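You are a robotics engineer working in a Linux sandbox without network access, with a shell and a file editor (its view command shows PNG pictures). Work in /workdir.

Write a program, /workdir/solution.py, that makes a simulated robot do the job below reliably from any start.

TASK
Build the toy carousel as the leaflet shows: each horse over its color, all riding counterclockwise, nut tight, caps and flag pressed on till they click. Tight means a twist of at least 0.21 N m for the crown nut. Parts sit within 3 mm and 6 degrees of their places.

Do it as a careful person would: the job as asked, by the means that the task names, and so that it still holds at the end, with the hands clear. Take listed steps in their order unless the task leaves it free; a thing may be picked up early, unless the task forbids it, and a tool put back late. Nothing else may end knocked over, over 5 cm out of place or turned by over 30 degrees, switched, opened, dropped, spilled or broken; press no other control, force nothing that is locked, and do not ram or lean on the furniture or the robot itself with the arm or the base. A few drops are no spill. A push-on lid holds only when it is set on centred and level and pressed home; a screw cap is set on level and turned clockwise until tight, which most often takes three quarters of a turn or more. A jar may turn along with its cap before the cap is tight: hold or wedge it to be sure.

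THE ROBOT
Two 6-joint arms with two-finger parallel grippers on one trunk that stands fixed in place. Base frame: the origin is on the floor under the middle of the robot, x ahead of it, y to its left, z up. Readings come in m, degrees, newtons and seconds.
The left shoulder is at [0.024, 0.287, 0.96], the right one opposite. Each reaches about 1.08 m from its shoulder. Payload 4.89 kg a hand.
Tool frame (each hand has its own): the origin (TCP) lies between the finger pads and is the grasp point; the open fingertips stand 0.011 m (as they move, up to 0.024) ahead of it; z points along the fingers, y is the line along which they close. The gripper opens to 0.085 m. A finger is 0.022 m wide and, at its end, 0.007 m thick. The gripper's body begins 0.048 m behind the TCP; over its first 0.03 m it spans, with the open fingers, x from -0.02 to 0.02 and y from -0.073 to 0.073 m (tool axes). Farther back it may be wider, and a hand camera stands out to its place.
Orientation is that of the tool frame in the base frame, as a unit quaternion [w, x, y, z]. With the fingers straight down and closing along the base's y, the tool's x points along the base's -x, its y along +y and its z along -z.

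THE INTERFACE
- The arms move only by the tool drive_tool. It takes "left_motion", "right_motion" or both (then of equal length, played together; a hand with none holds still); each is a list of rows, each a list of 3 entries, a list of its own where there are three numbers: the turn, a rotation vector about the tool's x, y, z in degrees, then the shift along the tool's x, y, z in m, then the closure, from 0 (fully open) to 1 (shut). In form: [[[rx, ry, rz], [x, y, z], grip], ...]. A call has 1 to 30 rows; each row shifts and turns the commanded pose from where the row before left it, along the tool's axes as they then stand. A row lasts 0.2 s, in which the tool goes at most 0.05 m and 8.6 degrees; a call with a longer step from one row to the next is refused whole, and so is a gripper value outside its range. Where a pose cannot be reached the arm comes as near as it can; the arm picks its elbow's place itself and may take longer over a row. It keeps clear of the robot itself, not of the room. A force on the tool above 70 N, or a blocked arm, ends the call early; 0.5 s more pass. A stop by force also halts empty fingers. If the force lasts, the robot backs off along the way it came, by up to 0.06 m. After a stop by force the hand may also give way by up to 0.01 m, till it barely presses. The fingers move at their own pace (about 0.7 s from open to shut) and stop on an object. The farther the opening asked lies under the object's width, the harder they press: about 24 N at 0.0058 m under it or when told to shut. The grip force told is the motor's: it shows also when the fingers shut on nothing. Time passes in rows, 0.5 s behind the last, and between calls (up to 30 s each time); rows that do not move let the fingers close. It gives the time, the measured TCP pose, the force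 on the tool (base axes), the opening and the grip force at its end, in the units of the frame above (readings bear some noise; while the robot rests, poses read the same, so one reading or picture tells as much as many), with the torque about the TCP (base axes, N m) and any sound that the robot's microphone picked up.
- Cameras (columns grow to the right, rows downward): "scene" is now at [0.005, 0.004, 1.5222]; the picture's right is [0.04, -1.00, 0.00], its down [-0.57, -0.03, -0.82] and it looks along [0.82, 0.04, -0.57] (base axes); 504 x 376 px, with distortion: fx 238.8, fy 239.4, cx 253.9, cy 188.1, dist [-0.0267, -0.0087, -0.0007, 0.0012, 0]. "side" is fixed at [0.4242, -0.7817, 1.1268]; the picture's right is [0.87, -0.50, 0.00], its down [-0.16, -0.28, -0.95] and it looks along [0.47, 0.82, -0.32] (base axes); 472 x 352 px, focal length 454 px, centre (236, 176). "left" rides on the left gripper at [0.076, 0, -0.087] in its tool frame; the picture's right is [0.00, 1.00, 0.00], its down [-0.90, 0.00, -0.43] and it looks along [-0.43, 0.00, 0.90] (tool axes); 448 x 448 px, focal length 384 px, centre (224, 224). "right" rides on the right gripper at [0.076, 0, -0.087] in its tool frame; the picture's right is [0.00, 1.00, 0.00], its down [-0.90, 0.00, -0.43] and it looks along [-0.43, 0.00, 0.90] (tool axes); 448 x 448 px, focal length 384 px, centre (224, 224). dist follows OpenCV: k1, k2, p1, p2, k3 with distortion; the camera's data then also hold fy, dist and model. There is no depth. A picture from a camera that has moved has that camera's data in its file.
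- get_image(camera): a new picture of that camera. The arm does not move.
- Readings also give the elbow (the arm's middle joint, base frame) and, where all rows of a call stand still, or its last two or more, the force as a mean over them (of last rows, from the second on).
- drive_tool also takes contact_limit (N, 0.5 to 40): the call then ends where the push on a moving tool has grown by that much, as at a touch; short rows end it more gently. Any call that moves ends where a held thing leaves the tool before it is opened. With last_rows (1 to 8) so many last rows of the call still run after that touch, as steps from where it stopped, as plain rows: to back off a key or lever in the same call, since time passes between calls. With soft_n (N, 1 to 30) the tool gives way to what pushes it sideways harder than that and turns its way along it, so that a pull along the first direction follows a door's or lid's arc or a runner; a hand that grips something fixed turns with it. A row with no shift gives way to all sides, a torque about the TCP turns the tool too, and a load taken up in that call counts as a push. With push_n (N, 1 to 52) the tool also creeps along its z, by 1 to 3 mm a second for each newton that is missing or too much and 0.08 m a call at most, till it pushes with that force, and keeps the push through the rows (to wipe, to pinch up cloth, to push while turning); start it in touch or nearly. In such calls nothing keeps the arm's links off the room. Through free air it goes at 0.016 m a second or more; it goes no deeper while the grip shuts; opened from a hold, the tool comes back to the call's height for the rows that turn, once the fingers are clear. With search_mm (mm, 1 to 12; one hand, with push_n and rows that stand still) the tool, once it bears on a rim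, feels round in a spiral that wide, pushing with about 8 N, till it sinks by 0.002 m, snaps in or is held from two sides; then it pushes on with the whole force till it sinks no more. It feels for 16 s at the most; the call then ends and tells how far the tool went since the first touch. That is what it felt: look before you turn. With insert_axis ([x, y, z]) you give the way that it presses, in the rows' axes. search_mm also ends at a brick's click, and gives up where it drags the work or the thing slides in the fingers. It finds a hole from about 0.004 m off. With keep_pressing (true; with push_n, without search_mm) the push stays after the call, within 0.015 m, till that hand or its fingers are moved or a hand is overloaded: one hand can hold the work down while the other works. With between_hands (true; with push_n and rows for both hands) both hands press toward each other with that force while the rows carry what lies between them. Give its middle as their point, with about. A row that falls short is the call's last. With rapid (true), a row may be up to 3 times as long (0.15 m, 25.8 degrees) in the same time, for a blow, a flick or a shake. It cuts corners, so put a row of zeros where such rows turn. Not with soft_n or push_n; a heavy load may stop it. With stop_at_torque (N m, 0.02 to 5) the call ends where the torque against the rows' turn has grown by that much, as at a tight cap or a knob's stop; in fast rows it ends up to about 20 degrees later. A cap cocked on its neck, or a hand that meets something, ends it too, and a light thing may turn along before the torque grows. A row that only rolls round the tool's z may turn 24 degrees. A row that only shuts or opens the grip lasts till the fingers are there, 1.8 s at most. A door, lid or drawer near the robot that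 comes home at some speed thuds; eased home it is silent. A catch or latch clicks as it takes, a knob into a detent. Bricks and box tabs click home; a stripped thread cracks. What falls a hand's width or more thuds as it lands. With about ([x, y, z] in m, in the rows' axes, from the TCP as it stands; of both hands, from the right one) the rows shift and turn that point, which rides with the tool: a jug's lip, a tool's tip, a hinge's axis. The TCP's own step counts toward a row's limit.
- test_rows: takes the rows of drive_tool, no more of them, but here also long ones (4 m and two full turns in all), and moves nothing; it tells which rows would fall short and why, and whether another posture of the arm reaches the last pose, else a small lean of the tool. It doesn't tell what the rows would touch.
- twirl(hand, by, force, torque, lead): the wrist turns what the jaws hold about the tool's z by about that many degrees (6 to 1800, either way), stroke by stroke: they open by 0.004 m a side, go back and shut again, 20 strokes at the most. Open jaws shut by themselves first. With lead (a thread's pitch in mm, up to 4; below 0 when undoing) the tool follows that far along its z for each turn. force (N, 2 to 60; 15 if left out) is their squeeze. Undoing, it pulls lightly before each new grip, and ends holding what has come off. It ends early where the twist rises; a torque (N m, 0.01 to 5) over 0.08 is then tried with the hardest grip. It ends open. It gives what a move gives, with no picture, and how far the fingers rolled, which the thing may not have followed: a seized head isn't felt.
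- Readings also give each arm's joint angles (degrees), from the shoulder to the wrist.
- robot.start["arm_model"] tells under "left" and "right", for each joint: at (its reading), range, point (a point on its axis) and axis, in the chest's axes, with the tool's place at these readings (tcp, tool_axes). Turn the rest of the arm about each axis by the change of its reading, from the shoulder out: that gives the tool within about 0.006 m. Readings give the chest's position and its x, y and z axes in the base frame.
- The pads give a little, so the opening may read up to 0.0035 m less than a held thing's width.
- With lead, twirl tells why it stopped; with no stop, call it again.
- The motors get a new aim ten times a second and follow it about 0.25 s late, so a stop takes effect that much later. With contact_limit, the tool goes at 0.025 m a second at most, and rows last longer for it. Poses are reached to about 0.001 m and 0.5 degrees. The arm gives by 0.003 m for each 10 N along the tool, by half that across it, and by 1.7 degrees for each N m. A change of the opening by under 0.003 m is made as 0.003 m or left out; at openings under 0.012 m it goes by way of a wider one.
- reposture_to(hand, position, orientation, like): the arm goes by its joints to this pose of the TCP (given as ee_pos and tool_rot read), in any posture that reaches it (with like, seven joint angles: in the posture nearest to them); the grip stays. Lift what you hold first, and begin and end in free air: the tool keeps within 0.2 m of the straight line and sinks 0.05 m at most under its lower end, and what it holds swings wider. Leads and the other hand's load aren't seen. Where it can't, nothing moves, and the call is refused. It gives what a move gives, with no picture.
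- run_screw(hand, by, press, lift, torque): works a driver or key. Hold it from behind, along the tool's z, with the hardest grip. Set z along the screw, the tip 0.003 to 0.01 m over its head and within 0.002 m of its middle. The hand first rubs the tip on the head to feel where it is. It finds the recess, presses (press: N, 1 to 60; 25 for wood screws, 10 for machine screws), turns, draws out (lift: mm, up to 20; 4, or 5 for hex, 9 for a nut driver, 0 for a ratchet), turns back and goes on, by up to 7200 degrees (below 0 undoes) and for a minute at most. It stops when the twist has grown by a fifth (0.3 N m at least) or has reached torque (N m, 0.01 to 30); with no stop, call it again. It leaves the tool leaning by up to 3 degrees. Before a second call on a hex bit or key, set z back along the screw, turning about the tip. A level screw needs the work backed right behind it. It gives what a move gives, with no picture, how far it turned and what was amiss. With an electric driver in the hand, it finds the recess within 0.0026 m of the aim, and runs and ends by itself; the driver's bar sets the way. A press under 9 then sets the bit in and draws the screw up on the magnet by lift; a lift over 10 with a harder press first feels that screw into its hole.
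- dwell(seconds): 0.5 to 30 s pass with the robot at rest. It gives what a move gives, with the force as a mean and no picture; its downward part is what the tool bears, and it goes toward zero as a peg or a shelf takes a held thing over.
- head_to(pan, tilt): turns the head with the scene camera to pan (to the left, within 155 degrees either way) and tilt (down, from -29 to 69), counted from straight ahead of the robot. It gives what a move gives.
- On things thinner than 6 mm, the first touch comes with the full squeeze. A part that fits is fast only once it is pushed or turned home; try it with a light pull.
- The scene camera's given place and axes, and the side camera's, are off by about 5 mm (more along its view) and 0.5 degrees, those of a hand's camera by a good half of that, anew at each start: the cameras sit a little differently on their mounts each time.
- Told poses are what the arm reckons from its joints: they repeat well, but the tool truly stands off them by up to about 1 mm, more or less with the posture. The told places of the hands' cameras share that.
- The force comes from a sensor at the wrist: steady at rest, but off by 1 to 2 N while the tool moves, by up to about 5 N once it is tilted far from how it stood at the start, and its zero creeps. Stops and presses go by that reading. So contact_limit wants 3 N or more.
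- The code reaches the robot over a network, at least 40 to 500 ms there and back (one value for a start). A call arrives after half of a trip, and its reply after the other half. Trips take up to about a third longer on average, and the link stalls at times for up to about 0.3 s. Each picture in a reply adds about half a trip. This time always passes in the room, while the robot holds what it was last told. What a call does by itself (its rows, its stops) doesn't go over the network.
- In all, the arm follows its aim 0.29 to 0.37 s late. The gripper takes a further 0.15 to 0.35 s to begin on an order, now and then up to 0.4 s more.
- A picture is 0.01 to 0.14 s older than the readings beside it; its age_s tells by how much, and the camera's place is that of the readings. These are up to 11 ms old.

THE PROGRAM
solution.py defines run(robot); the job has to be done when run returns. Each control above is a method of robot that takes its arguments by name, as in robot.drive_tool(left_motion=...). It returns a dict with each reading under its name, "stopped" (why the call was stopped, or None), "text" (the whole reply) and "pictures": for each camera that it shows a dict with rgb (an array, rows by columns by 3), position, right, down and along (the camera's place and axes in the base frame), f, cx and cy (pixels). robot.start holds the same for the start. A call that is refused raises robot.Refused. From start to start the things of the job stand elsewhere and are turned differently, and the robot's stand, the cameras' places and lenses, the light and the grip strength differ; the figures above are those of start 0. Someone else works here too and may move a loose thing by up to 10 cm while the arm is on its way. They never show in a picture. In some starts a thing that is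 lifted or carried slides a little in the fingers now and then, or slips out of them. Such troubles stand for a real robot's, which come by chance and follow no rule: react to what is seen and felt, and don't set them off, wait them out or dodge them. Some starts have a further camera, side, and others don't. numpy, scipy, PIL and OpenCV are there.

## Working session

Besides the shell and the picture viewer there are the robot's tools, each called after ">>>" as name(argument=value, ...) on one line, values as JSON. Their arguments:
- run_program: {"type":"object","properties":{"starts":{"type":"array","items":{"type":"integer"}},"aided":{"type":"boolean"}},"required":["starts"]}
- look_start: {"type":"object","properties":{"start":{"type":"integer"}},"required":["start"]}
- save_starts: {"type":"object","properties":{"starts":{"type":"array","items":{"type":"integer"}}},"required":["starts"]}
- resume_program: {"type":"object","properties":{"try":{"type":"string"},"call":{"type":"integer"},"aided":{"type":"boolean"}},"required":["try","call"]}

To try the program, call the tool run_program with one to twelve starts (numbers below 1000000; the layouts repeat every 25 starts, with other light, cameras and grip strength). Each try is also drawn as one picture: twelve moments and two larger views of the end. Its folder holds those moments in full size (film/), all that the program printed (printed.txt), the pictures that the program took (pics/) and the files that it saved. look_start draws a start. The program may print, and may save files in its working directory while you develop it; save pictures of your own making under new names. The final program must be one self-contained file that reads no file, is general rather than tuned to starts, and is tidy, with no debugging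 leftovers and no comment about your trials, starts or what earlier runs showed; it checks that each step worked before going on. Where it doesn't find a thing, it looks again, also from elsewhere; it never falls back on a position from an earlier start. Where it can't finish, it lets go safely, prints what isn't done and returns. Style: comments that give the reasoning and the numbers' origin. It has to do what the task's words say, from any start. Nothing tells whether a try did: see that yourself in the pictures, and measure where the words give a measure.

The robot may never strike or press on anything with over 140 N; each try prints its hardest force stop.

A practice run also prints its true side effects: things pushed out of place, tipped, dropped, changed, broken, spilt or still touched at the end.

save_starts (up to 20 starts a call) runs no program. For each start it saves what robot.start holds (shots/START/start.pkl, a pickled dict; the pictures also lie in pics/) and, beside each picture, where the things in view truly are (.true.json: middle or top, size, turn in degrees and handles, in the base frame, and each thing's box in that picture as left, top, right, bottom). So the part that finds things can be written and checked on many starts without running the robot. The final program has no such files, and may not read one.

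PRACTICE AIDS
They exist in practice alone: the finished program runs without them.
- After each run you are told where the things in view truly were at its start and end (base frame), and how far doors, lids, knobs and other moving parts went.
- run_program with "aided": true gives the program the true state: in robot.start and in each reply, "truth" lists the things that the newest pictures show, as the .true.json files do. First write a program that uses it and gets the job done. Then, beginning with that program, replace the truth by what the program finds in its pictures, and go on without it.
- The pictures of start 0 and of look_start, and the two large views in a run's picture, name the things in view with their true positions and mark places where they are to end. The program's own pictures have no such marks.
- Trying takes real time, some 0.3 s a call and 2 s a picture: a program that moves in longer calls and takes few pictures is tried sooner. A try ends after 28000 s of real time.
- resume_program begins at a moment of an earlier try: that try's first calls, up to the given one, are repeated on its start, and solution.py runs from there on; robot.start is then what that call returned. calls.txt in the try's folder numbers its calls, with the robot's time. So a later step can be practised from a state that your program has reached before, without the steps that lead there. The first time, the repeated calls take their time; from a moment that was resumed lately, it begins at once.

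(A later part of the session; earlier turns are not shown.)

```bash
cd /workdir; sed -n 331,560p src/g_job.py
```

```text
        for _ in range(3):
            to, entry, tool = self.hover(arm, to)
            if self.lower(arm, to, entry, tool):
                break
        else:
            raise Trouble(f'the {part.name} does not go on')
        if part.kind == 'cap':
            # Held, it stays level and its pole upright; at about 20 N the fingers slide.
            self.push(arm, part, 20, 5 * MM)
        if part.kind == 'horse':
            self.rock_back(arm, to)
        self.release(arm)
        part.on, part.tries, part.nudges = self.deck, 0, 0
        part.pose = moved(to, (self.world.set_on(part)[2, 3] - to[2, 3]) * UP)
        self.confirm(arm, part)

    def lower(self, arm, seat, entry, tool):
        """Bring the held part from over its entry down to its seat; True if it got there,
        else it is drawn back. tool is the tool's pose as the last picture told it."""
        depth, rest = entry[2, 3] - seat[2, 3], STEPS[arm.load.kind][2] * MM
        if self.engage(arm, moved(arm.aim, entry[:3, 3] - (tool @ arm.grasp)[:3, 3]), entry):
            # A leaning pole is met at its tip, and then drawn upright.
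            if norm(seat[:2, 3] - entry[:2, 3]) > 0.5 * MM:
                arm.nudge(np.r_[seat[:2, 3] - entry[:2, 3], 0], CREEP)
            # A long part rubs on its pin with up to 8 N, and may catch on the rod's steps.
            for attempt, limit in enumerate((6, 8, 10, 10, 12, 12)):
                if arm.height(seat) < rest + 2.5 * MM:
                    return True
                if attempt:
                    # Rubbed to and fro under a light push, it drops as it crosses the middle.
                    arm.play([moved(arm.aim, 0.65 * by - 1.5 * MM * UP)
                              for by in np.repeat(PECKS[7::-1], 2, axis=0)])
                arm.nudge(-(arm.height(seat) + 2 * MM) * UP, CREEP, limit + 4 * (depth > 0.03))
            # It may only have slid in the fingers; from so near, its weight takes it home.
            if arm.height(seat) < min(depth - 3 * MM, 14 * MM):
                return True
        arm.nudge((ABOVE - arm.height(entry)) * UP, 5 * MM)
        return False

    def engage(self, arm, start, entry):
        """Get the held part's bore over its pin, or a pole into its hole. By the pictures it
        is at its entry when the tool is at start, but they err by up to 2 mm."""
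        def sinks(limit):
            arm.nudge((start[2, 3] - 8 * MM - arm.aim[2, 3]) * UP, CREEP, limit)
            return arm.height(entry) < -3 * MM

        kind = arm.load.kind
        for attempt, offset in enumerate(PECKS):
            arm.nudge(np.r_[(start[:3, 3] + offset - arm.aim[:3, 3])[:2], 0], 0.01)
            if sinks(TOUCH):
                return True
            early = arm.height(entry)
            if early > 12 * MM:
                return False
            if early > 1 * MM and attempt == 0:
                # It hangs lower than was thought. If it was seen in the fingers, it is that
                # much farther along the camera's line of sight.
                sight = (arm.aim @ arm.grasp)[:3, 3] - put(arm.aim, CAMERA_PLACE[None])[0]
                by = -early * (UP if kind == 'pole' else sight / sight[2])
                arm.taken = arm.grasp = inv(arm.aim) @ moved(arm.aim @ arm.grasp, by)
                start = moved(start, -by)
            if kind in SEARCHED:
                # A firmer push comes first: it may be on the slope of the mouth already.
                if not sinks(2 * TOUCH):
                    arm.feel_for_hole()
                return arm.height(entry) < -3 * MM
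            # It is lifted for each new try, since rubbing would only drag a pole along.
            arm.nudge(3 * MM * UP)
        return False

    def rock_back(self, arm, seat):
        """A horse is heavier in front and tips its pole forward as far as the hole lets it.
        Drawn back once, it levers the pole's foot to the front of the hole, and itself comes
        to the back of its play on the pole. Then both stay upright."""
        unloaded = moved(arm.aim, (arm.read('ee_pos')[2] - arm.aim[2, 3]) * UP)
        arm.play([moved(unloaded, -back * MM * seat[:3, 0])
                  for back in (0, 2, 3.5, 3.5, 3.5, 2.6, 1.7, 0.8)])

    def confirm(self, arm, part):
        """See that a part which was let go sits where it should."""
        arm.play(arm.through(self.world.climb(arm, arm.aim, 0.045)[1:], arm.aim))
        fit = self.lookout.look(arm, part).fits.get(part)
        if fit and fit.share > 0.5 and fit.support < 0.3 and fit.count > 15:
            part.on, part.lost, part.fallen, part.fast = None, True, True, False
            raise Trouble(f'the {part.name} did not stay in its place')

    # -- Making fast ----------------------------------------------------------------------

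    def clicks(self):
        return sum(arm.clicks for arm in self.world.arms)

    def push(self, arm, part, most, travel):
        """Press down, harder step by step, till the part clicks, the force is the most
        allowed or the hand has gone so far."""
        # The arm gives twice as much along the tool as across it. The aim allows for that and
        # keeps the hand in its place, for a pole under load leans wherever it is let.
        step = arm.aim[:3, :3] @ (GIVE * -8 * arm.aim[2, :3])
        start = arm.read('ee_pos')
        for _ in range(16):
            gone, force = start - arm.read('ee_pos'), arm.read('wrist_force') - arm.idle_force
            part.fast = self.clicks() > part.clicks
            if part.fast or force[2] > most or gone[2] > travel:
                return
            arm.play([moved(arm.aim, step + 0.7 * gone * (1, 1, 0))], rest=3)

    def press(self, part):
        """Push a cap or the flag home with the fingertips. On the flag they stand 7 mm
        apart, astride its staff and pennant."""
        world, is_flag = self.world, part.kind == 'flag'
        opening, top = (7 * MM, 16.6 * MM) if is_flag else (0.0, CAP.height)
        headings = bearing(part.pose[:2, 0]) + (np.array([0, 180]) if is_flag else HEADINGS)
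        # A leaning hand bears with the lower edge of its tips, which are 22 mm wide.
        T = np.concatenate([tool_at((0, 0, top), headings, tilt)
                            @ shift(np.sign(tilt) * 10.5 * MM, 0, -fingertip(opening))
                            for tilt in (0, *range(10, 50, 5), -10, -20, -30)])
        posts = world.posts(part, *world.pole_at(part.pose))
        best = world.best_pose(moved(T, part.pose[:3, 3]), (opening,), posts, 0.03)
        if best is None:
            raise Trouble(f'no hand gets at the {part.name}')
        arm, T, before = *best, part.pose[:3, 3]
        world.go(arm, moved(T, 0.035 * UP), opening)
        self.lookout.look(arm, part)
        if self.lookout.anchor().lost or norm(part.pose[:3, 3] - before) > 8 * MM:
            return
        arm.play(arm.line(moved(T, part.pose[:3, 3] - before + 8 * MM * UP), 0.01), rest=4)
        if arm.nudge(-16 * MM * UP, CREEP, TOUCH):
            self.push(arm, part, HARDEST, 8 * MM)
        self.confirm(arm, part)
        part.fast = self.clicks() > part.clicks

    def tighten(self, nut):
        """Screw the nut down by two more turns, or till it is tight."""
        world, opening = self.world, 27 * MM + ROOM
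        T = world.over_rod(self.deck.pose, nut.pose[2, 3] - self.deck.pose[2, 3] + 3 * MM)
        best = world.best_pose(T, (opening,), world.posts(), 0.0)
        if best is None:
            raise Trouble('no hand gets upright over the nut')
        arm, T = best
        world.go(arm, world.raised(arm, T, 0.04), opening)
        view = self.lookout.look(arm, nut)
        if self.lookout.anchor().lost or norm(self.deck.pose[:2, 3] - T[:2, 3]) > 8 * MM:
            return
        place = np.r_[self.lookout.rod_top(view)[:2], nut.pose[2, 3] + 3 * MM + fingertip(27 * MM)]
        T = moved(T, place - T[:3, 3])
        arm.play(arm.through(world.climb(arm, T, 0.02)[:0:-1], arm.aim))
        if arm.play(arm.line(T, CREEP), touch=TOUCH) and arm.aim[2, 3] > T[2, 3] + 3 * MM:
            raise Trouble('the fingers met something on their way down')
        stop = arm.note(self.robot.twirl(hand=arm.name, by=720, lead=PITCH, torque=TWIST))
        nut.pose = moved(nut.pose, (arm.measured()[2, 3] - T[2, 3]) * UP)
        arm.aim = arm.measured()
        arm.set_opening(opening)
        self.confirm(arm, nut)
        gap = nut.pose[2, 3] - self.deck.pose[2, 3] - STEPS['nut'][0] * MM
        nut.fast = 'torque asked for' in (stop or '') and gap < 2.5 * MM

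    def true_up(self):
        """Look the horses over while they can still be got at. True if all stand right."""
        if not (self.is_true or self.mounted('nut') or self.uncover()):
            self.lookout.inspect(self.mounted('horse'))
            self.is_true = not any([self.set_right(horse) for horse in self.mounted('horse')])
        return self.is_true or bool(self.mounted('nut'))

    def set_right(self, part):
        """Take a mounted part anew if it is turned by over 3 degrees, or leans so far that a
        cap on it is over 2.5 mm off (the job allows 6 and 3). Tells whether it did."""
        world, to = self.world, self.world.set_on(part)
        is_off = abs(turn_of(inv(part.pose) @ to)[2]) > 3 or lean(part.pose) > 1.5
        move = is_off and part.nudges < 5 and world.carry(part, part.pose, to, 0)
        if not move:
            return False
        part.nudges += 1
        self.reach_for(move)
        arm, to = move.arm, world.set_on(part)
        arm.set_opening(0)
        arm.play(np.array(arm.line(to, CREEP, part.pose)) @ inv(move.grasp))
        if part.kind == 'horse':
            self.rock_back(arm, to)
        arm.set_opening(move.width + RELEASE)
        part.pose = to
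        self.confirm(arm, part)
        return True

    def bring_near(self):
        """The nut is turned with the hand upright over the rod. If the deck stands too far off
        for that, it is carried the least way that will do; parts in that way go first."""
        def cost(T):
            things = world.in_the_way(deck, T, 12 * MM)
            way = norm((T - deck.pose)[:2, 3]) + sum(p.shape.radius for p in things)
            return np.inf if world.rack in things else way

        world, deck = self.world, self.deck
        if world.is_near(deck.pose, 12 if world.canopy.on else self.bend):
            return True
        places = [moved(deck.pose, np.r_[by, 0])
                  for by in grid((-0.16, -0.08), (0, 0.085), 0.008).reshape(-1, 2)]
        to = min((T for T in places if world.is_near(T, self.bend + 5)), key=cost, default=None)
        if to is None or np.isinf(cost(to)):
            return True
        if world.canopy.on:
            return not self.uncover()
        things = world.in_the_way(deck, to, 12 * MM)
        move = cheapest([world.aside(part, part.pose, deck.posts(to)) for part in things]
                        or [world.carry(deck, deck.pose, to, 0.03)])
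        if move:
            self.transfer(move)
        return not (move or any(map(self.shove, things)))

    def finish(self):
        """Let go of everything, get clear, and tell what isn't done."""
        try:
            self.empty_hands()
            for arm in self.world.arms:
                self.world.park(arm)
        except (Trouble, self.robot.Refused) as trouble:
            print(f'Not done: getting the hands clear, as {trouble}.')
        for kind in STEPS:
            parts = self.world.kind(kind)
            left = [p for p in parts if p.on is not self.deck or kind in FASTENED and not p.fast]
            if left:
                print(f'Not done: {kind} ({len(left)} of {len(parts)}).')


def run(robot):
    job = Job(robot)
    try:
        job.build()
    except (Trouble, robot.Refused) as trouble:
        print(f'Giving up: {trouble}')
    job.finish()
```

```bash
cd /workdir; cat src/d_sight.py
```

```text
# ---------------------------------------------------------------------------------------
# Seeing: the hand cameras' pictures are compared with the parts' shapes.
# ---------------------------------------------------------------------------------------

# Colours are taken as logarithms of their ratio to the table's, which cancels a camera's
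# cast. Each has: red less green, blue less green, the spread of that away from grey and
# across, and the least and most brightness. Shine and blur make a colour paler.
PALETTE = {
    'table': (0.00, 0.00, 0.030, 0.030, -1.0, 0.35),
    'white': (0.09, 0.05, 0.040, 0.045, -0.8, 0.60),
    'wood': (0.30, -0.27, 0.080, 0.045, -0.9, 0.30),
    'yellow': (0.30, -0.90, 0.270, 0.120, -1.6, 0.50),
    'red': (0.98, 0.04, 0.270, 0.110, -1.6, 0.35),
    'pink': (0.54, 0.32, 0.140, 0.070, -1.3, 0.50),
    'blue': (-0.35, 0.61, 0.220, 0.090, -1.6, 0.35),
    'green': (-0.62, -0.36, 0.230, 0.080, -1.6, 0.20),
    'dark': (0.22, -0.08, 0.220, 0.180, -4.0, -0.65),
}
GREY = np.array([0.08, 0.07])
SHOWS_AS = {'': ('table',), 'gold': ('yellow',), 'cream': ('white',), 'brown': ('dark',),
            'finger': ('dark',), 'stripes': ('red', 'white'), **{c: (c,) for c in PALETTE}}


def shows_as(colours):
    """For each of the kit's colours, a row that marks its entries of the palette."""
    names, index = np.unique(colours, return_inverse=True)
    rows = [[c in SHOWS_AS[name] for c in PALETTE] for name in names]
    return np.array(rows, np.float32).reshape(-1, len(PALETTE))[index]


def nudged(T, step, pivot):
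    """T turned by step[:3] (degrees) about the pivot, and shifted by step[3:] (mm)."""
    return pose(step[:3], pivot + step[3:] * MM) @ moved(T, -pivot)


def freedom(turn, place, axes=np.eye(3)):
    """How far a pose may be off: turns (degrees) and shifts (mm) along the given axes."""
    return np.kron(np.eye(2), axes) * np.r_[turn, place]


def solve(misses, x, scale, weight):
    """Gauss-Newton steps that make misses(x) (pixels) small. Those far over scale count
    little, and x is in units of its own uncertainty, so zero is its best prior guess."""
    for _ in range(4):
        miss = misses(x)
        slope = np.array([misses(x + step) - miss for step in np.eye(len(x)) * 1e-3]) / 1e-3
        trust = weight / (1 + (miss / scale) ** 2) / scale ** 2
        x = x - np.linalg.solve(slope * trust @ slope.T + np.eye(len(x)), slope * trust @ miss + x)
    return x


class Eye:
    """A hand's camera: where it is told to sit on the tool, how far it truly is off that,
    and in which colour and at which height it shows the table."""

    def __init__(self):
        self.error, self.table_colour, self.table_height = shift(), None, None
        self.mount, self.count = np.zeros((4, 4)), 0

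    def note(self, tool, camera):
        """The tool's readings are noisier than the camera's, so the mount is a mean."""
        self.count += 1
        self.mount += (inv(tool) @ camera - self.mount) / self.count
        self.mount[:3, :3] = Rotation.from_matrix(self.mount[:3, :3]).as_matrix()

    def learn_table(self, rgb):
        """In a picture from over the table, its hue is the commonest among the bright ones."""
        rgb = cv2.GaussianBlur(rgb, (0, 0), 1.5).reshape(-1, 3)
        rgb = rgb[rgb.max(1) > 70]
        hue = np.log((rgb[:, ::2] + 6) / (rgb[:, 1:2] + 6))
        counts, steps, _ = np.histogram2d(*hue.T, bins=100, range=[(-0.5, 0.5)] * 2)
        peak = np.unravel_index(cv2.GaussianBlur(counts, (0, 0), 1).argmax(), counts.shape)
        self.table_colour = rgb[norm(hue - steps[list(peak)] - 0.005) < 0.03].mean(0)


class View:
    """A picture from a hand's camera."""

    def __init__(self, picture, eye, opening):
        self.eye, self.rgb = eye, np.asarray(picture['rgb'], np.float32)
        self.focal = picture['f']
        self.centre = np.array([picture['cx'], picture['cy']]) - 0.5   # to pixel middles
        self.size = np.array(self.rgb.shape[1::-1])
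        axes = np.transpose([picture['right'], picture['down'], picture['along']])
        self.told = pose(Rotation.from_matrix(axes).as_rotvec(degrees=True), picture['position'])
        self.fingers = finger_shape(opening)

    @property
    def camera(self):
        return self.told @ self.eye.error

    @property
    def tool(self):
        return self.told @ inv(self.eye.mount)

    @cached_property
    def odds(self):
        """For each pixel, how likely it is to show each colour of the palette."""
        q = np.log((cv2.GaussianBlur(self.rgb, (0, 0), 0.7) + 6) / (self.eye.table_colour + 6))
        hue, light = q[..., ::2] - q[..., 1:2], q.max(-1)
        odds = []
        for u, v, along, across, least, most in PALETTE.values():
            way, off = unit((u, v) - GREY), hue - (u, v)
            miss = ((off @ way / along) ** 2 + (off @ (-way[1], way[0]) / across) ** 2
                    + ((light - np.clip(light, least, most)) / 0.08) ** 2)
            odds.append((1 + miss / 8) ** -5 / (along * across) ** 0.5)
        odds = np.stack(odds, -1)
        return (odds / (odds.sum(-1, keepdims=True) + 1e-3)).astype(np.float32)

    def project(self, points, camera=None):
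        camera = self.camera if camera is None else camera
        seen = (points - camera[:3, 3]) @ camera[:3, :3]
        return seen[..., :2] / np.maximum(seen[..., 2:], 1e-3) * self.focal + self.centre

    def rays(self, pixels):
        flat = (pixels - self.centre) / self.focal
        return unit(np.concatenate([flat, np.ones_like(flat[..., :1])], -1)) @ self.camera[:3, :3].T

    def on_level(self, pixels, height):
        """Where the pixels' rays come down to that height."""
        rays, start = self.rays(pixels), self.camera[:3, 3]
        return start + rays * (height - start[2]) / np.minimum(rays[..., 2:], -1e-3)

    def inside(self, pixels, margin=0):
        return ((pixels >= margin) & (pixels <= self.size - 1 - margin)).all(-1)

    def sample(self, image, pixels):
        """The image's values at pixels (n x m x 2)."""
        return np.stack([cv2.remap(np.ascontiguousarray(image[..., k]), pixels.astype(np.float32),
                                   None, cv2.INTER_LINEAR, borderMode=cv2.BORDER_REPLICATE)
                         for k in range(image.shape[-1])], -1)

    def trace(self, pixels, bodies):
        found = trace(self.camera[:3, 3], self.rays(pixels.reshape(-1, 2)), bodies)
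        return [values.reshape(pixels.shape[:-1]) for values in found]

    def shows(self, part):
        """Whether some of the part may be in the picture."""
        depth = (part.middle() - self.camera[:3, 3]) @ self.camera[:3, 2]
        return depth > 0.02 and self.inside(self.project(part.middle()),
                                            -part.shape.radius * self.focal / depth)


class Outline:
    """The edges of a shape at the pose T that should show in a view, and where each truly
    lies within reach (pixels) of there."""

    def __init__(self, view, shape, T, others, reach):
        self.view = view
        eye = put(inv(T), view.camera[None, :3, 3])[0]
        spacing = max(3.5 * norm(eye - shape.middle) / view.focal, shape.radius / 35)
        points, ways = map(np.vstack, zip(*[s.edges(eye, spacing) for s in shape.solids]))
        pixels = view.project(put(T, points))
        normals = unit(view.project(put(T, points + ways * 1e-4)) - pixels)[:, ::-1] * (1, -1)
        # An edge counts if it parts two colours, each 2.5 pixels wide, with nothing before it.
        probes = pixels[:, None] + np.array([-2.5, -0.4, 0.4, 2.5])[:, None] * normals[:, None]
        own, depth = view.trace(probes, [(shape, T)])
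        behind, beyond = view.trace(probes, [*others, (view.fingers, view.tool)])
        colour, distance = np.where(depth < beyond, own, behind), norm(points - eye)
        real = ((own[:, 1] != own[:, 2]) & (colour[:, 0] == colour[:, 1])
                & (colour[:, 2] == colour[:, 3]) & (depth[:, 1:3].min(1) > distance - 6 * MM))
        sides = shows_as(colour[:, 1]), shows_as(colour[:, 2])
        real &= (sides[0] * sides[1]).sum(1) == 0
        keep = real & (beyond.min(1) > distance - 3 * MM) & view.inside(pixels, 4)
        self.share = keep.sum() / max(real.sum(), 1)
        self.points, self.normals, self.expected = points[keep], normals[keep], pixels[keep]
        self.found, self.ground = self.expected, 0.0
        self.contrast = self.clear = np.zeros(keep.sum())
        if keep.any():
            self.measure([side[keep] for side in sides], depth[keep, 1:3] < np.inf, reach)

    def measure(self, sides, own, reach):
        """Along each normal, the place where the one colour gives way to the other; then,
        close by, the steepest change, which blur doesn't shift."""
        steps = np.arange(-2 * int(reach + 4), 2 * int(reach + 4) + 1) / 2
        line = self.expected[:, None] + steps[:, None] * self.normals[:, None]
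        odds, rgb = self.view.sample(self.view.odds, line), self.view.sample(self.view.rgb, line)
        # The part's own colour is sure; what lies behind it may be unknown.
        weights = (own + 0.4) / (own + 0.4).sum(1, keepdims=True)
        lead = np.einsum('nsc,nc->ns', odds, sides[0] * weights[:, :1] - sides[1] * weights[:, 1:])
        # A hole shows by being darker than its rim, also in the hand's deep shadow.
        lead += 0.6 * np.log(rgb.max(-1) + 6) * (sides[1] - sides[0])[:, -1:]
        drop = -gaussian_filter1d(lead, 3.0, axis=1, order=1, mode='nearest') * 3.0 * 2.507
        rows = np.arange(len(drop))
        at = np.argmax(drop * (abs(steps) <= reach) * (1 - 0.3 * abs(steps) / reach), axis=1)
        at = np.clip(at, 5, len(steps) - 6)
        change = unit(rgb[rows, at + 5] - rgb[rows, at - 5])
        slope = gaussian_filter1d(np.einsum('nsc,nc->ns', rgb, change), 1.6, axis=1, order=1)
        peak = np.argmax(slope * (abs(steps - steps[at][:, None]) <= 2), axis=1)
        peak = np.clip(peak, 1, len(steps) - 2)
        a, b, c = (slope[rows, peak + k] for k in (-1, 0, 1))
        offset = steps[peak] + np.clip((a - c) / np.minimum(a - 2 * b + c, -1e-6), -1, 1) / 4
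        self.found = self.expected + offset[:, None] * self.normals
        self.contrast = np.minimum(drop[rows, at], 1)
        self.clear = np.clip(self.contrast / 0.25 - 0.6, 0, 1)
        # How much of the table that should lie round the part is there.
        bare = np.r_[odds[sides[0][:, 0] > 0, 0, 0], odds[sides[1][:, 0] > 0, -1, 0]]
        self.ground = (bare.sum() + 2) / (len(bare) + 2)

    def misses(self, T, camera=None):
        pixels = self.view.project(put(T, self.points), camera)
        return ((pixels - self.found) * self.normals).sum(1)

    def weights(self):
        """Neighbouring edge points err alike: together they count as 25 at the most."""
        return self.clear * min(1, 25 / max(self.clear.sum(), 1))

    def support(self, T):
        """The share of the edges that lie where the pose T puts them, and a finer measure,
        of places and colours, to choose between poses by."""
        miss, count = self.misses(T), max(len(self.points), 12)
        return (np.clip(2.5 - abs(miss), 0, 1) @ self.clear / count,
                1 / (1 + miss ** 2) @ self.contrast / count)


class Fit:
    """A shape's pose, drawn onto its edges in some views, from the guess T and within free."""

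    def __init__(self, views, shape, T, others, free, reach=10, pivot=None):
        def misses(x):
            return np.concatenate([o.misses(nudged(T, free @ x, pivot)) for o in outlines])

        pivot = put(T, shape.heart[None])[0] if pivot is None else pivot
        x, self.pose = np.zeros(free.shape[1]), T
        for wide in [r for r in (24, 16, 10, 6, 4, 2.5, 2.5) if r <= reach]:
            outlines = [Outline(view, shape, self.pose, others, wide) for view in views]
            x = solve(misses, x, max(wide / 4, 0.5), np.hstack([o.weights() for o in outlines]))
            self.pose = nudged(T, free @ x, pivot)
        counts = [len(o.points) + 1e-6 for o in outlines]
        self.support, self.agreement, self.ground = np.average(
            [(*o.support(self.pose), o.ground) for o in outlines], axis=0, weights=counts)
        self.share, self.count = max(o.share for o in outlines), sum(counts)
        self.strain = norm(x)       # how far it went from the guess, in units of free


# The flag lies on its side, rolled till its pennant meets the table. The rest stand upright.
FLAG_RESTS = [pitch(90) @ spin(roll) for roll in (80, -80, 130, -130, 180)]


def set_down(shape, T, place):
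    """The shape, turned as T is, with its middle over place and its lowest point on it."""
    T = moved(T, -T[:3, 3])
    lowest = put(T, shape.corners)[:, 2].min()
    return moved(T, place - np.r_[put(T, shape.middle[None])[0, :2], lowest])


def has_heading(part, T):
    """Whether turning the part about the vertical makes a difference."""
    return part.kind == 'deck' or not part.shape.is_round or abs(T[2, 2]) < 0.99


def slack(part, T, place=4.0, height=0.0):
    """What is uncertain in the pose T of a part that lies still."""
    free = freedom((0, 0, 8 * has_heading(part, T)), (place, place, height))
    if part.kind == 'flag' and not is_upright(T):
        free[:3, 0] = 20 * T[:3, 2]                     # it rolls
    if part.kind == 'pole' and not is_upright(T):
        free[:3, 1] = 2.5 * np.cross(T[:3, 2], UP)      # it seesaws on its collar
    return free


def stray_blobs(view, part, others, level):
    """The middles of patches in the part's colour that nothing known accounts for and that
    are big enough, largest first."""
    own = shows_as([part.colour])[0]
    mask = (view.odds @ own)[::2, ::2] > 0.55
    pixels = np.argwhere(mask)[:, ::-1] * 2.0
    for off in ((0, 0), (3, 3), (3, -3), (-3, 3), (-3, -3)):
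        colour, _ = view.trace(pixels + off, [*others, (view.fingers, view.tool)])
        pixels = pixels[(colour != 'finger') & (shows_as(colour) @ own == 0)]
    mask = np.zeros(mask.shape, np.uint8)
    mask[tuple((pixels.T[::-1] / 2).astype(int))] = 1
    mask = cv2.morphologyEx(mask, cv2.MORPH_OPEN, np.ones((2, 2), np.uint8))
    _, _, stats, middles = cv2.connectedComponentsWithStats(mask)
    middles, area = middles[1:] * 2, stats[1:, 4] * 4
    size = part.shape.radius * view.focal / norm(view.on_level(middles, level) - view.camera[:3, 3])
    fits = (area > 0.04 * size ** 2) & (area < 6 * size ** 2) & (size > 7)
    return middles[fits][np.argsort(-area[fits])]


class Patch:
    """The piece of a view round a point, with how much each of a part's colours would explain
    there that isn't explained yet. The part's heart may be off the point by leeway."""

    def __init__(self, view, part, others, point, leeway):
        self.view, self.shape = view, part.shape
        self.middle, distance = view.project(point), norm(point - view.camera[:3, 3])
        radius = 1.2 * part.shape.radius * view.focal / distance
        step = max(radius / 22, 1)
        reach = np.round(np.array([radius, radius + leeway * view.focal / distance]) / step) * step
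        self.inner, self.wide = (grid(self.middle - r, self.middle + r, step) for r in reach)
        colour, depth = view.trace(self.wide, [*others, (view.fingers, view.tool)])
        odds = view.sample(view.odds, self.wide)
        known = (odds * shows_as(colour.ravel()).reshape(odds.shape)).sum(-1)
        seen = view.inside(self.wide) & (depth > distance - leeway)
        self.gains = {c: np.float32(seen * (odds @ shows_as([c])[0] - known))
                      for c in {'dark', *part.shape.colours}}
        # A bore keeps the part's hue, but is a good deal darker than the rest of it.
        light = np.log(view.sample(view.rgb, self.wide).max(-1) + 6)
        own = np.maximum(self.gains[part.colour], 0)
        shade = np.clip(np.average(light, weights=own ** 2 + 1e-9) - light, 0, 0.7)
        self.gains['dark'] += np.float32(6 * shade * (own + np.maximum(self.gains['dark'], 0)))

    def match(self, T):
        """The part is drawn once at T and slid to where it explains the most. Gives how much
        that is, also as a share of the drawing, and the pixel of its heart."""
        drawn, _ = self.view.trace(self.inner, [(self.shape, T)])
        score = sum(cv2.matchTemplate(gain, np.float32(drawn == c), cv2.TM_CCORR)
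                    for c, gain in self.gains.items())
        by = self.wide[np.unravel_index(score.argmax(), score.shape)] - self.inner[0, 0]
        return score.max(), score.max() / max((drawn != '').sum(), 1), self.middle + by


def turned(part, rest):
    """A way to lie, at all headings."""
    return spin(np.arange(0, 360 if has_heading(part, rest) else 1, 15)) @ rest


def attitudes(part):
    """All ways for a part to be turned, so close that a fit finds the true one from the next."""
    step = 15 if part.shape.is_round else 30
    return np.concatenate([turned(part, pitch(tilt) @ spin(roll)) for tilt in range(0, 181, step)
                           for roll in range(0, 360 if tilt % 180 else 1, step)
                           if roll == 0 or not part.shape.is_round])


def distinct(part, scored, count):
    """The best few of some (score, pose) pairs that are turned 12 degrees or more apart."""
    poses, axes = [], slice(0 if has_heading(part, shift()) else 2, 3)
    for _, T in sorted(scored, key=lambda pair: -pair[0]):
        if len(poses) < count and all((T * U)[:3, axes].sum(0).min() < 0.978 for U in poses):
            poses.append(T)
    return poses


def guesses(view, part, others, blob, level, ways, count):
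    """The likeliest poses near a blob for a part that lies on a level in one of these ways."""
    shape, scored = part.shape, []
    patch = Patch(view, part, others, view.on_level(blob, level + shape.heart[2]),
                  0.7 * shape.radius)
    for T in ways:
        T = set_down(shape, T, level * UP)
        heart = put(T, shape.heart[None])[0]
        score, filled, pixel = patch.match(moved(T, view.on_level(blob, heart[2]) - heart))
        if filled > 0.25:
            scored.append((score, moved(T, view.on_level(pixel, heart[2]) - heart)))
    return distinct(part, scored, count)


def tumbled(views, part, others, point):
    """The best fit near a point for a part that may be propped up in any way. Each attitude
    is matched in each view, and placed where the lines of sight to its matches cross."""
    def matches(T):
        return zip(*(patch.match(T) for patch in patches))

    shape, scored = part.shape, []
    patches = [Patch(view, part, others, point, 0.7 * shape.radius + 0.02) for view in views]
    eyes = np.array([view.camera[:3, 3] - point for view in views])[..., None]
    for T in attitudes(part):
        T = moved(T, point - put(T, shape.heart[None])[0])
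        scores, _, pixels = matches(T)
        rays = np.array([view.rays(pixel) for view, pixel in zip(views, pixels)])
        across = np.eye(3) - rays[:, :, None] * rays[:, None]
        by = np.linalg.solve(across.sum(0) + 1e-3 * np.eye(3), (across @ eyes).sum(0))
        miss = np.linalg.norm(across @ (eyes - by)) / (0.25 * shape.radius)
        scored.append((sum(scores) / (1 + miss ** 2), moved(T, by[:, 0])))
    fits = [Fit(views, shape, T, others, freedom((10, 10, 10), (4, 4, 4)), 16)
            for T in distinct(part, scored, 12)]
    # A cap's outline is much the same however it lies, so the colours inside it count most.
    return max(fits, key=lambda fit: fit.agreement * sum(next(matches(fit.pose))) ** 3)


def search(views, part, others, level, rests, height=0.0):
    """The part's fit, wherever in the first view it lies on that level (give or take height,
    in mm); None if it doesn't show. The deck is big enough to be told by a part of it."""
    support, shown = (0.45, 0.3) if part.kind == 'deck' else (0.55, 0.62)
    for blob in stray_blobs(views[0], part, others, level)[:6]:
        fits = [Fit(views, part.shape, T, others, slack(part, T, 4 + height, height),
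                    16 if height else 6)
                for rest in rests for T in guesses(views[0], part, others, blob, level,
                                                   turned(part, rest), 2 + 4 // len(rests))]
        fits = [f for f in fits
                if f.support > support and f.support * f.share > shown and f.ground > 0.45]
        if fits:
            return max(fits, key=lambda f: f.agreement)
    return None


def calibrate(eye, views, T):
    """Finds the camera's error on its mount, and the deck's pose (guess: T), that agree with
    views from several sides. Gives that pose and the support in the worst view. The mount
    is said to be off by about 3 mm and 0.3 degrees."""
    def error(x):
        return pose(x[:3] * 0.3, x[3:6] * 3 * MM)

    def deck(x):
        return nudged(T, np.r_[0, 0, x[6] * 5, x[7:] * 10], T[:3, 3])

    def misses(x):
        return np.concatenate([o.misses(deck(x), o.view.told @ error(x)) for o in outlines])

    x = np.r_[turn_of(eye.error) / 0.3, eye.error[:3, 3] / (3 * MM), np.zeros(4)]
    for reach in (16, 10, 6, 4, 2.5, 2.5):
        outlines = [Outline(view, DECK, deck(x), [], reach) for view in views]
        x = solve(misses, x, max(reach / 4, 0.5), np.concatenate([o.weights() for o in outlines]))
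        eye.error = error(x)
    return deck(x), min(o.support(deck(x))[0] for o in outlines)
```

```bash
cd /workdir; cat tmp/w3.py; cat tmp/ed.py; cat dev/hook.py; cat dev/drops.py; cat dev.sh build.sh
```

```text
from dat import *
class Path:
    def __init__(s,p): s.p=np.float32(p)
    def contains_point(s,q): return cv2.pointPolygonTest(s.p,(float(q[0]),float(q[1])),False)>0
S=states('020_start54'); w,lo,arm,v=restore(S[62])
w.bare[:]=(w.cells[...,0]>0.56)&(w.cells[...,0]<1.1)&(abs(w.cells[...,1])<0.55)
h=[p for p in w.kind('horse') if p.colour=='green'][0]; h.pose=lo.settled(h,h.pose)
for zp in (15,22,24,26,28,30):
  for depths in ((8,5,3),):
    LYING_HOLDS['horse'][0]=((-5,0,zp),63,[(0,0,90),(0,0,-90)],depths)
    m=w.carry(h,h.pose,set_down(h.shape,stood_up(h.pose),w.spots(h)[0]),0.03)
    if not m: print(zp,None); continue
    G=inv(m.grasp); t=fingertip(63*MM); c=put(G,np.array([[x*MM,0,t-d*MM] for x,d in((-11,0),(11,0),(11,37),(-11,37))]))/MM
    up=np.sign(h.pose[2,1]); yz=np.c_[c[:,1]*up+7.85,c[:,2]]; P=Path(yz)
    cov=lambda z,a,b:[round(y,1) for y in np.arange(a,b,0.1) if P.contains_point((y,z))] or [0]
    zs=[z for z in np.arange(-10,60,0.1) if P.contains_point((15.7,z))]
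    print(zp,'cost %.1f tilt %.0f/%.0f'%(m.cost,180-lean(h.pose@G),180-lean(m.to@G)),'corner',yz[yz[:,0].argmin()],'top-flank z %.1f..%.1f'%(zs[0],zs[-1]),'chest y',cov(32.3,0,15.7)[0],'tail y',cov(26.4,4.4,11.3)[0])
def sub(f,a,b):
    f='/workdir/src/'+f+'.py'; s=open(f).read(); assert s.count(a)==1,(f,a,s.count(a)); open(f,'w').write(s.replace(a,b))
def between(f,a,b,new):
    f='/workdir/src/'+f+'.py'; s=open(f).read(); assert s.count(a)==1,(f,a,s.count(a)); i=s.index(a); j=s.index(b,i); open(f,'w').write(s[:i]+new+s[j:])


# ---- DEV HOOK (not part of the final program) ----
import pickle, time as _time, copy as _copy
_print = print
np.set_printoptions(precision=1, suppress=True, linewidth=200)
_log = open('dev.txt', 'w'); _states = open('states.pkl', 'wb'); _G = dict(n=0, t=0, truth=None)
def LOG(*a): _print('%6.1f' % _G['t'], *a, file=_log, flush=True)
def _wrap(cls, name, before=None, after=None):
    f = getattr(cls, name)
    def g(self, *a, **k):
        if before: before(self, *a, **k)
        t = _time.process_time(); r = f(self, *a, **k)
        if after: after(self, r, _time.process_time() - t, *a, **k)
        return r
    setattr(cls, name, g)
def _nm(p): return p.name + ('@' + p.disc if p.disc and p.kind != 'horse' else '')
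def _true(p):
    c = [a for a in _G['truth'] or [] if p.kind in a['name'] and (p.kind not in ('horse', 'pole') or a['name'] == {'horse': 'carousel horse', 'pole': 'horse pole'}[p.kind])]
    if not c or p.pose is None: return ''
    a = min(c, key=lambda a: norm(np.array(a['centre']) - p.middle()))
    return ' E%s t%s' % ((p.middle() - a['centre']) / MM, a['tilt']) + (' y%.0f' % wrap(bearing(p.pose[:2, 0]) - a['yaw']) if p.kind in ('horse', 'deck') else '')
class _Robot:
    def __init__(s, r): s.r = r; s.start = r.start; s.Refused = r.Refused; s.calls = 0
    def __getattr__(s, name):
        def call(**k):
            r = getattr(s.r, name)(**k); s.calls += 1
            _G['t'] = r.get('time_s', _G['t'])
            if _G['t'] > 3600: raise RuntimeError('dev time limit')
            if name == 'get_image': _G['truth'] = r.get('truth'); _G['pic'] = r['pictures'][k['camera']]
            extra = [l for l in r['text'].split('\n') if not l.startswith(('left_', 'right_', 'time_s', 'chest', 'head pan')) and 'joints allow' not in l and 'as much as was asked' not in l and l.strip()]
            if name != 'get_image' and extra: LOG('   |', s.calls, name, ' / '.join(extra)[:400])
            return r
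        return call
def _snap(self, view, dt, arm):
    _G['n'] += 1; w = self.world; p = dict(_G['pic']); p['png'] = cv2.imencode('.png', p.pop('rgb')[:, :, ::-1])[1]
    pickle.dump(dict(n=_G['n'], t=_G['t'], arm=arm.name, pic=p, truth=_G['truth'], eye=dict(arm.eye.__dict__), width=float(arm.read('gripper_width')), table=w.table,
                     load=arm.load and w.parts.index(arm.load), grasp=arm.grasp, parts=[dict(pose=q.pose, lost=q.lost, fallen=q.fallen, on=q.on and w.parts.index(q.on), disc=q.disc, fast=q.fast) for q in w.parts]), _states); _states.flush()
_wrap(Lookout, 'snap', after=_snap)
def _look0(self, arm, *c): _G['before'] = {p: p.pose for p in self.world.parts}; _G['grasp'] = arm.grasp
def _look(self, view, dt, arm, *c):
    out = []
    for p, f in view.fits.items():
        d = (p.middle() - put(_G['before'][p], p.shape.middle[None])[0]) / MM if p is not arm.load else (arm.grasp[:3, 3] - _G['grasp'][:3, 3]) / MM
        out.append('%s%s s%.2f h%.2f n%d d%s l%.1f%s%s' % ('*' if p is arm.load else '', _nm(p), f.support, f.share, f.count, d, lean(p.pose), _true(p), ' LOST' if p.lost else ''))
    LOG('  look#%d' % _G['n'], arm.name[0], 'c%d' % self.robot.calls, '%.1fs' % dt, ' ; '.join(out))
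_wrap(Lookout, 'look', _look0, _look)
_wrap(Lookout, 'found', after=lambda s, r, dt, p, T: LOG('  found#%d' % _G['n'], _nm(p), T[:3, 3] / MM, 'lean %.0f' % lean(T), _true(p)))
_wrap(Lookout, 'adjust', after=lambda s, r, dt, arm: LOG('adjust', arm.name, turn_of(arm.eye.error), arm.eye.error[:3, 3] / MM, s.world.deck.pose[:3, 3] / MM, _true(s.world.deck)))
_wrap(Lookout, 'find', lambda s, p: LOG('FIND', _nm(p)))
_wrap(Lookout, 'rod_top', after=lambda s, r, dt, v: LOG('    rod', (r - put(s.world.deck.pose, ROD_END.height * UP[None])[0]) / MM) if v and s.world.canopy.on and _G.get('rod') != _G['n'] and not _G.update(rod=_G['n']) else 0)
_wrap(Job, 'choose', after=lambda s, r, dt, k, l: LOG('PLAN none', k, '%.0fs' % dt) if r[0] is None else LOG('PLAN', r[0].part.name, r[1], r[0].arm.name, 'cost %.1f' % r[0].cost, 'relay' * r[0].is_relay, 'tilt %.0f/%.0f' % (180 - lean(r[0].part.pose @ inv(r[0].grasp)), 180 - lean(r[0].to @ inv(r[0].grasp))), '%.1fs' % dt))
_wrap(Job, 'put_down', lambda s, a, to: LOG('  PUT DOWN', a.load.name, to[:3, 3] / MM)); _wrap(Job, 'true_up', after=lambda s, r, dt: dt > 0.01 and LOG('TRUE UP', r)); _wrap(Job, 'set_right', after=lambda s, r, dt, p: r and LOG('SET RIGHT', _nm(p))); _wrap(Job, 'pick', after=lambda s, r, dt, m: LOG('  picked w%.1f' % (m.arm.width / MM)))
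for _n in ('press', 'tighten'): _wrap(Job, _n, lambda s, p, n=_n: LOG(n.upper(), _nm(p)))
def _lower0(s, arm, seat, entry, tool): _G['low'] = (seat, entry, arm)
_wrap(Job, 'lower', _lower0, lambda s, r, *a: _G.update(low=None)); _wrap(Job, 'empty_hands', lambda s: _G.update(low=None))
def _play(arm, r, dt, poses=(), rest=2, touch=None):
    if _G.get('low') and touch:
        seat, entry, _ = _G['low']; T = arm.measured() @ arm.grasp
        LOG('    down%d' % touch, 'touch' if r else 'free', 'h %.1f' % ((T[2, 3] - seat[2, 3]) / MM), 'xy-entry', (T[:2, 3] - entry[:2, 3]) / MM, 'xy-seat', (T[:2, 3] - seat[:2, 3]) / MM, 'F', arm.read('wrist_force'))
    elif _G.get('low') and len(poses) == 16 and not touch:
        seat, entry, _ = _G['low']; T = arm.measured() @ arm.grasp; LOG('    wiggle h %.1f' % ((T[2, 3] - seat[2, 3]) / MM), 'F', arm.read('wrist_force'))
    elif rest == 3 or (touch and r): LOG('    push' if rest == 3 else '    touch', 'z %.1f' % (arm.measured()[2, 3] / MM), 'F', arm.read('wrist_force'))
_wrap(Arm, 'play', after=_play)
_wrap(Arm, 'feel_for_hole', after=lambda a, r, dt: LOG('    search h %.1f' % (a.height(_G['low'][0]) / MM)))
def print(*a, **k):
    _print(*a, **k)
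    if 'file' not in k: LOG('PRINT', *a)
_run = run
def run(robot):
    _G['robot'] = r = _Robot(robot); _run(r); LOG('END cpu %.0f' % _time.process_time())
    for c in ('scene', 'side'):
        try: t = robot.get_image(camera=c).get('truth'); pickle.dump(t, open(f'end_{c}.pkl', 'wb'))
        except Exception: pass


# ---- DEV: lets parts go in mid-carry, to practise the recovery ----
_ODDS = dict(column=0.5, pole=0.25, horse=0.25, cap=0.25, canopy=0.5, nut=0.5, flag=0.5)
def _picked(s, r, dt, m):
    if 'rng' not in _G: _G['rng'] = np.random.default_rng(int(abs(s.world.arms[0].eye.error[0, 3]) * 1e9)); _G['dropped'] = set()
    if m.part not in _G['dropped'] and _G['rng'].uniform() < _ODDS.get(m.part.kind, 0): _G['drop'] = m.arm; _G['dropped'].add(m.part)
_wrap(Job, 'pick', after=_picked)
_play0 = Arm.play
def _dropping(arm, poses=(), rest=2, touch=None):
    if _G.get('drop') is not arm or len(poses) < 3 or not arm.load: return _play0(arm, poses, rest, touch)
    _G['drop'] = None; k = int(min(_G['rng'].integers(3, 13), len(poses)))
    P = np.array([arm.aim, *poses[:k]]); st = inv(P[:-1]) @ P[1:]; o = 1 - min(arm.width + 0.014, 0.085) / 0.085
    rows = [[t.tolist(), s[:3, 3].tolist(), 1.0 if i < k - 2 else float(o)] for i, (t, s) in enumerate(zip(turn_of(st), st))] + [[[0, 0, 0], [0, 0, 0], float(o)]] * 4
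    arm.note(arm.robot.drive_tool(**{arm.name + '_motion': rows})); arm.aim = arm.measured()
    LOG('DROP', _nm(arm.load), 'row', k, 'of', len(poses), (arm.aim @ arm.grasp)[:3, 3] / MM)
    arm.reading = dict(arm.reading, stopped='left the tool')
    raise Trouble('dropped on purpose')
Arm.play = _dropping
_wrap(Planner, 'make_room', after=lambda s, r, dt, p: LOG('MAKE ROOM', _nm(p), r and (_nm(r.part), r.to[:3, 3] / MM), '%.0fs' % dt))
_tumbled = tumbled
def tumbled(views, part, others, point):
    t = _time.process_time(); f = _tumbled(views, part, others, point)
    LOG('  tumbled#%d' % _G['n'], len(views), 's%.2f a%.2f g%.2f h%.2f' % (f.support, f.agreement, f.ground, f.share), f.pose[:3, 3] / MM, 'l%.0f' % lean(f.pose), '%.0fs' % (_time.process_time() - t)); return f
_wrap(Planner, 'stroke', after=lambda s, r, dt, p: LOG('SHOVE', _nm(p), r and (r[0].name, r[1][:3, 3] / MM, (r[2] - r[1])[:3, 3] / MM, 'tilt %.0f' % (180 - lean(r[1])))))
_wrap(Job, 'uncover', after=lambda s, r, dt: r and LOG('UNCOVER')); _wrap(Job, 'pluck', after=lambda s, r, dt, p: LOG('PLUCK', r))
#!/bin/sh
cd /workdir; ./build.sh src/[a-y]_*.py dev/hook.py "$@"
#!/bin/sh
# usage: build.sh files... -> solution.py
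cd /workdir; cat "$@" > solution.py; python -m pyflakes solution.py 2>/dev/null; python -c "import ast;ast.parse(open('solution.py').read())"; wc -l solution.py
```

```bash
cd /workdir; cat tmp/mock.py; cat dev/resume.py; cat tmp/chk.py; cat f.sh g.sh
```

```text
"""planning-only mock: python mock.py mode first last   (mode: plain | moved | drop:<kind>)"""
import sys,io,contextlib
from dat import *
class Refused(Exception): pass
class Fake:
    Refused=Refused
    def __init__(s,n):
        s.start=lay.robot(n).start; s.r={k:v for k,v in s.start.items() if k!='pictures'}; s.r.update(text='',stopped=None); s.T={h:Arm(s,h).aim for h in('left','right')}; s.block=0; s.t=0
    def drive_tool(s,**k):
        for h in s.T:
            for t,p,g in k.get(h+'_motion',[]):
                assert norm(np.array(t))<8.6 and norm(np.array(p))<0.05,(t,p)
                s.T[h]=s.T[h]@pose(t,p); s.t+=0.2; s.r[h+'_gripper_width']=max(s.block,0.085*(1-g))
            s.r[h+'_ee_pos']=s.T[h][:3,3]; s.r[h+'_tool_rot']=np.roll(Rotation.from_matrix(s.T[h][:3,:3]).as_quat(),1)
        s.t+=0.9; return dict(s.r)
    def dwell(s,seconds): return s.r
    def twirl(s,**k): return dict(s.r,stopped='torque asked for')
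LYING=(0,90,0); RESTS=dict(column=[shift(),pitch(90)],pole=[pitch(90)],horse=[shift(),pose((90,0,0)),pose((-90,0,0))],cap=[shift(),pitch(90),pitch(180)],nut=[shift(),pitch(90),pitch(180)],flag=FLAG_RESTS,canopy=[shift()])
def free(w,p,T,gap=0.012):
    P=w.posts(p); q=p.posts(T)
    return (norm(q[:,None,:2]-P[:,:2])-q[:,None,3]-P[:,3]).min()>gap and 0.57<T[0,3]<1.05 and abs(T[1,3])<0.5
def trial(n,mode,seed=0,verbose=False):
    rng=np.random.default_rng(n*100+seed); r=Fake(n); j=Job(r); w=j.world; lo=j.lookout; log=[]
    src=lay.layout(globals(),n); w.bare[(w.cells[...,0]>0.56)&(w.cells[...,0]<1.05)&(abs(w.cells[...,1])<0.55)]=True
    hs=[p for p in src if p.kind=='horse']; rng.shuffle(hs)
    for p in w.parts:
        c=[q for q in (hs if p.kind=='horse' else src) if q.kind==p.kind]
        if c: p.pose=c[0].pose; p.lost=False; (hs if p.kind=='horse' else src).remove(c[0])
    for p,hole in zip(w.kind('pole'),RACK_HOLES): p.pose,p.on,p.lost=w.rack.pose@hole,w.rack,False
    def scatter(p,rests,around=None,reach=0.12):
        for _ in range(2000):
            xy=rng.uniform((0.58,-0.4),(1.0,0.4)) if around is None else around+rng.uniform(-reach,reach,2)
            T=set_down(p.shape,spin(rng.uniform(0,360))@rests[rng.integers(len(rests))],np.r_[xy,w.table])
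            if free(w,p,T,0.025 if around is None else 0.002) and (around is not None or p.kind not in('flag','nut') or xy[0]<0.83 and xy[1]>-0.02): p.pose=T; p.lost=False; return
    for p in w.parts:
        if p.pose is None: scatter(p,RESTS[p.kind][:5 if p.kind=='flag' else 1])
    if mode=='moved':
        for _ in range(500):
            a=rng.uniform(0,6.3); T=moved(w.deck.pose,np.r_[np.cos(a),np.sin(a),0]*rng.uniform(0.06,0.1))
            if free(w,w.deck,T,0.005) and T[0,3]<0.9: w.deck.pose=T; break
    lo.survey=lambda:None; lo.inspect=lambda p:None
    def look(arm,*c):
        if arm.load: w.relocate(arm.load,arm.aim@arm.grasp)
        return types.SimpleNamespace(tool=arm.aim,fits={})
    lo.look=look; lo.rod_top=lambda v:put(w.deck.pose,ROD_END.height*UP[None])[0]
    def find(p):
        if p.kind=='pole': p.pose=set_down(p.shape,pose(LYING),np.r_[p.pose[:2,3],w.table])
        p.lost=p.fallen=False
    lo.find=find
    def lower(arm,seat,entry,tool): arm.play(arm.line(seat@inv(arm.grasp))); return True
    j.lower=lower
    def push(arm,p,most,travel):
        if most>30 or mode=='press' and 0: r.r['text']='heard snap'; arm.note(r.r); r.r['text']=''; p.fast=True
    j.push=push
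    on=Arm.nudge
    for a in w.arms: a.nudge=(lambda a:lambda by,step=ROW_SHIFT,touch=None:on(a,by,step) or bool(touch))(a)
    orf=j.reach_for
    def reach_for(m):
        r.block=0; orf(m); r.block=m.width
        log.append('%s%s:%s%.0f'%(m.part.kind[:3],'~'*m.is_relay,m.arm.name[0],m.cost))
    j.reach_for=reach_for
    ot=j.tighten
    def tighten(nut): ot(nut); nut.fast=True; nut.pose=w.set_on(nut)
    j.tighten=tighten
    oi=j.insert; state=dict(k=rng.integers(len(w.kind(mode[5:]))) if mode.startswith('drop') else -1)
    def insert(arm,to):
        p=arm.load
        if mode=='drop:'+p.kind:
            state['k']-=1
            if state['k']==-1:
                arm.load=None; s=rng.uniform()**2; scatter(p,RESTS[p.kind],(1-s)*arm.origin[0][:2,3]+s*to[:2,3],0.1); p.disc=None
                arm.play(arm.through(w.climb(arm,arm.aim,0.12)[1:],arm.aim))
                log.append('DROP(%.2f,%.2f,l%.0f,h%.0f)'%(*p.pose[:2,3],lean(p.pose),bearing(p.pose[:2,2 if 45<lean(p.pose)<135 else 0]))); raise Trouble('dropped')
        oi(arm,to)
    j.insert=insert
    d0=w.deck.pose[:2,3].copy(); out=io.StringIO(); t=time.process_time(); ok=True
    with contextlib.redirect_stdout(out):
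        try: j.build()
        except Trouble as e: ok=False
        j.finish()
    tr=[l for l in dict.fromkeys(out.getvalue().split('\n')) if l.startswith('Trouble') and 'dropped' not in l]
    odd=[l for l in log if '~' in l or 'DROP' in l or 'dec' in l or int(l.split(':')[1][1:])>9]
    if verbose or not ok or tr or mode!='plain' and 0: print(n,seed,'OK ' if ok else 'FAIL','deck',d0,'->',w.deck.pose[:2,3]-d0,'t%.0f cpu%.0f'%(r.t,time.process_time()-t),' '.join(odd),tr,flush=True)
    return ok,j
if __name__=='__main__':
    mode=sys.argv[1]; res=[trial(n%25,mode,n//25,len(sys.argv)>4)[0] for n in range(int(sys.argv[2]),int(sys.argv[3]))]; print(mode,sum(res),'of',len(res))


# ---- DEV: go on from a saved state ----
def _load_states(run):
    f = open(f'/workdir/runs/{run}/states.pkl', 'rb'); S = {}
    while True:
        try: s = pickle.load(f)
        except Exception: return S
        S[s['n']] = s
_run2 = run
def run(robot):
    name, n = open('/workdir/dev/resume.txt').read().split(); n = int(n); S = _load_states(name)
    first = pickle.load(open(f'/workdir/shots/{int(name.split("start")[1]) % 25}/start.pkl', 'rb'))
    robot.start.setdefault('arm_model', first['arm_model'])
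    if 'left_ee_pos' not in robot.start: robot.start.update({k: v for k, v in robot.dwell(seconds=0.5).items() if k != 'pictures'})
    def survey(self):
        w = self.world; s = S[n + 1]; w.table = s['table']
        for arm in w.arms: arm.eye.__dict__.update([S[k] for k in S if k <= n and S[k]['arm'] == arm.name][-1]['eye'])
        for p, d in zip(w.parts, s['parts']):
            p.__dict__.update(d); p.on = None if d['on'] is None else w.parts[d['on']]
        w.bare[(w.cells[..., 0] > 0.6) & (w.cells[..., 0] < 1.0) & (abs(w.cells[..., 1]) < 0.45)] = True
    Lookout.survey = survey
    for step in ('true_up', 'bring_near'):
        def guard(self, kind, f=getattr(Job, step)): return True if self.world.canopy.on else f(self, kind)
        setattr(Job, step, guard)
    _run2(robot)
"""python chk.py 020 : last truth seen at every seat, against the tolerances"""
from dat import *
import os
NAME=dict(column='center column',pole='horse pole',horse='carousel horse',cap='pole cap',canopy='striped canopy',nut='crown nut',flag='carousel flag')
SH=dict(column=COLUMN,pole=POLE,horse=horse_shape('pink'),cap=CAP,canopy=CANOPY,nut=NUT,flag=FLAG)
for d in sorted(sum((glob.glob(f'/workdir/runs/{a}*') for a in sys.argv[1:]),[])):
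    if not os.path.exists(d+'/states.pkl'): continue
    L=[s['truth'] for s in states(os.path.basename(d)).values()]+[pickle.load(open(f,'rb')) for f in glob.glob(d+'/end_*.pkl')]
    D=None; last={}
    for t in filter(None,L):
        for a in t:
            if 'deck' in a['name']: D=moved(spin(a['yaw']),np.r_[a['centre'][:2],0.74])
        if D is None: continue
        for k in STEPS:
            for c in (COLOURS if k in('pole','horse','cap') else [None]):
                P=D@seat_of(k,c); m=put(P,SH[k].middle[None])[0]
                for a in t:
                    if a['name']==NAME[k] and norm(np.array(a['centre'])-m)<0.02:
                        e=(np.array(a['centre'])-m)/MM; last[k,c]=(norm(e[:2]),e[2],a['tilt'] if k!='column' else min(a['tilt'],180-a['tilt']),wrap(a['yaw']-bearing(P[:2,0])) if k in('horse','flag') else 0)
    out=[];bad=[]
    for k in STEPS:
        v=np.array([last[q] for q in last if q[0]==k]).reshape(-1,4); n=5 if k in('pole','horse','cap') else 1
        if len(v)<n: bad.append(f'{k}:{len(v)}/{n}')
        if len(v):
            w=v[abs(v).argmax(0),range(4)]; out.append('%s %.0f/%.0f/t%d'%(k[:3],w[0],w[1],w[2])+(' y%.0f'%w[3])*(k in('horse','flag')))
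            if w[0]>2.8 or abs(w[1])>1.8 or w[2]>2 or abs(w[3])>4.5: bad.append(k)
    pr=[l for l in open(d+'/printed.txt').read().split('\n') if l and 'on purpose' not in l]
    print(os.path.basename(d),'BAD '+' '.join(bad) if bad else 'ok ',' | '.join(out),list(dict.fromkeys(pr)) or '')
#!/bin/sh
# usage: f.sh run [sed-range] [width]
grep -v "  found" /workdir/runs/$1/dev.txt | sed -n "${2:-1,\$p}" | sed 's/ t[0-9][0-9]*//g; s/  */ /g; s/deck s[^;]*; //; s/; deck s[^;]*$//' | cut -c1-${3:-200}
#!/bin/sh
# recovery events of a run
grep -E "DROP|SHOVE|UNCOVER|PLUCK|SET RIGHT|PRINT|FIND|tumbled|MAKE ROOM|PUT DOWN|relay|LOST|  found#" /workdir/runs/$1/dev.txt | awk -v t=${2:-100} '$1>t' | sed 's/  */ /g; s/deck s[^;]*; //' | cut -c1-${3:-150}
```

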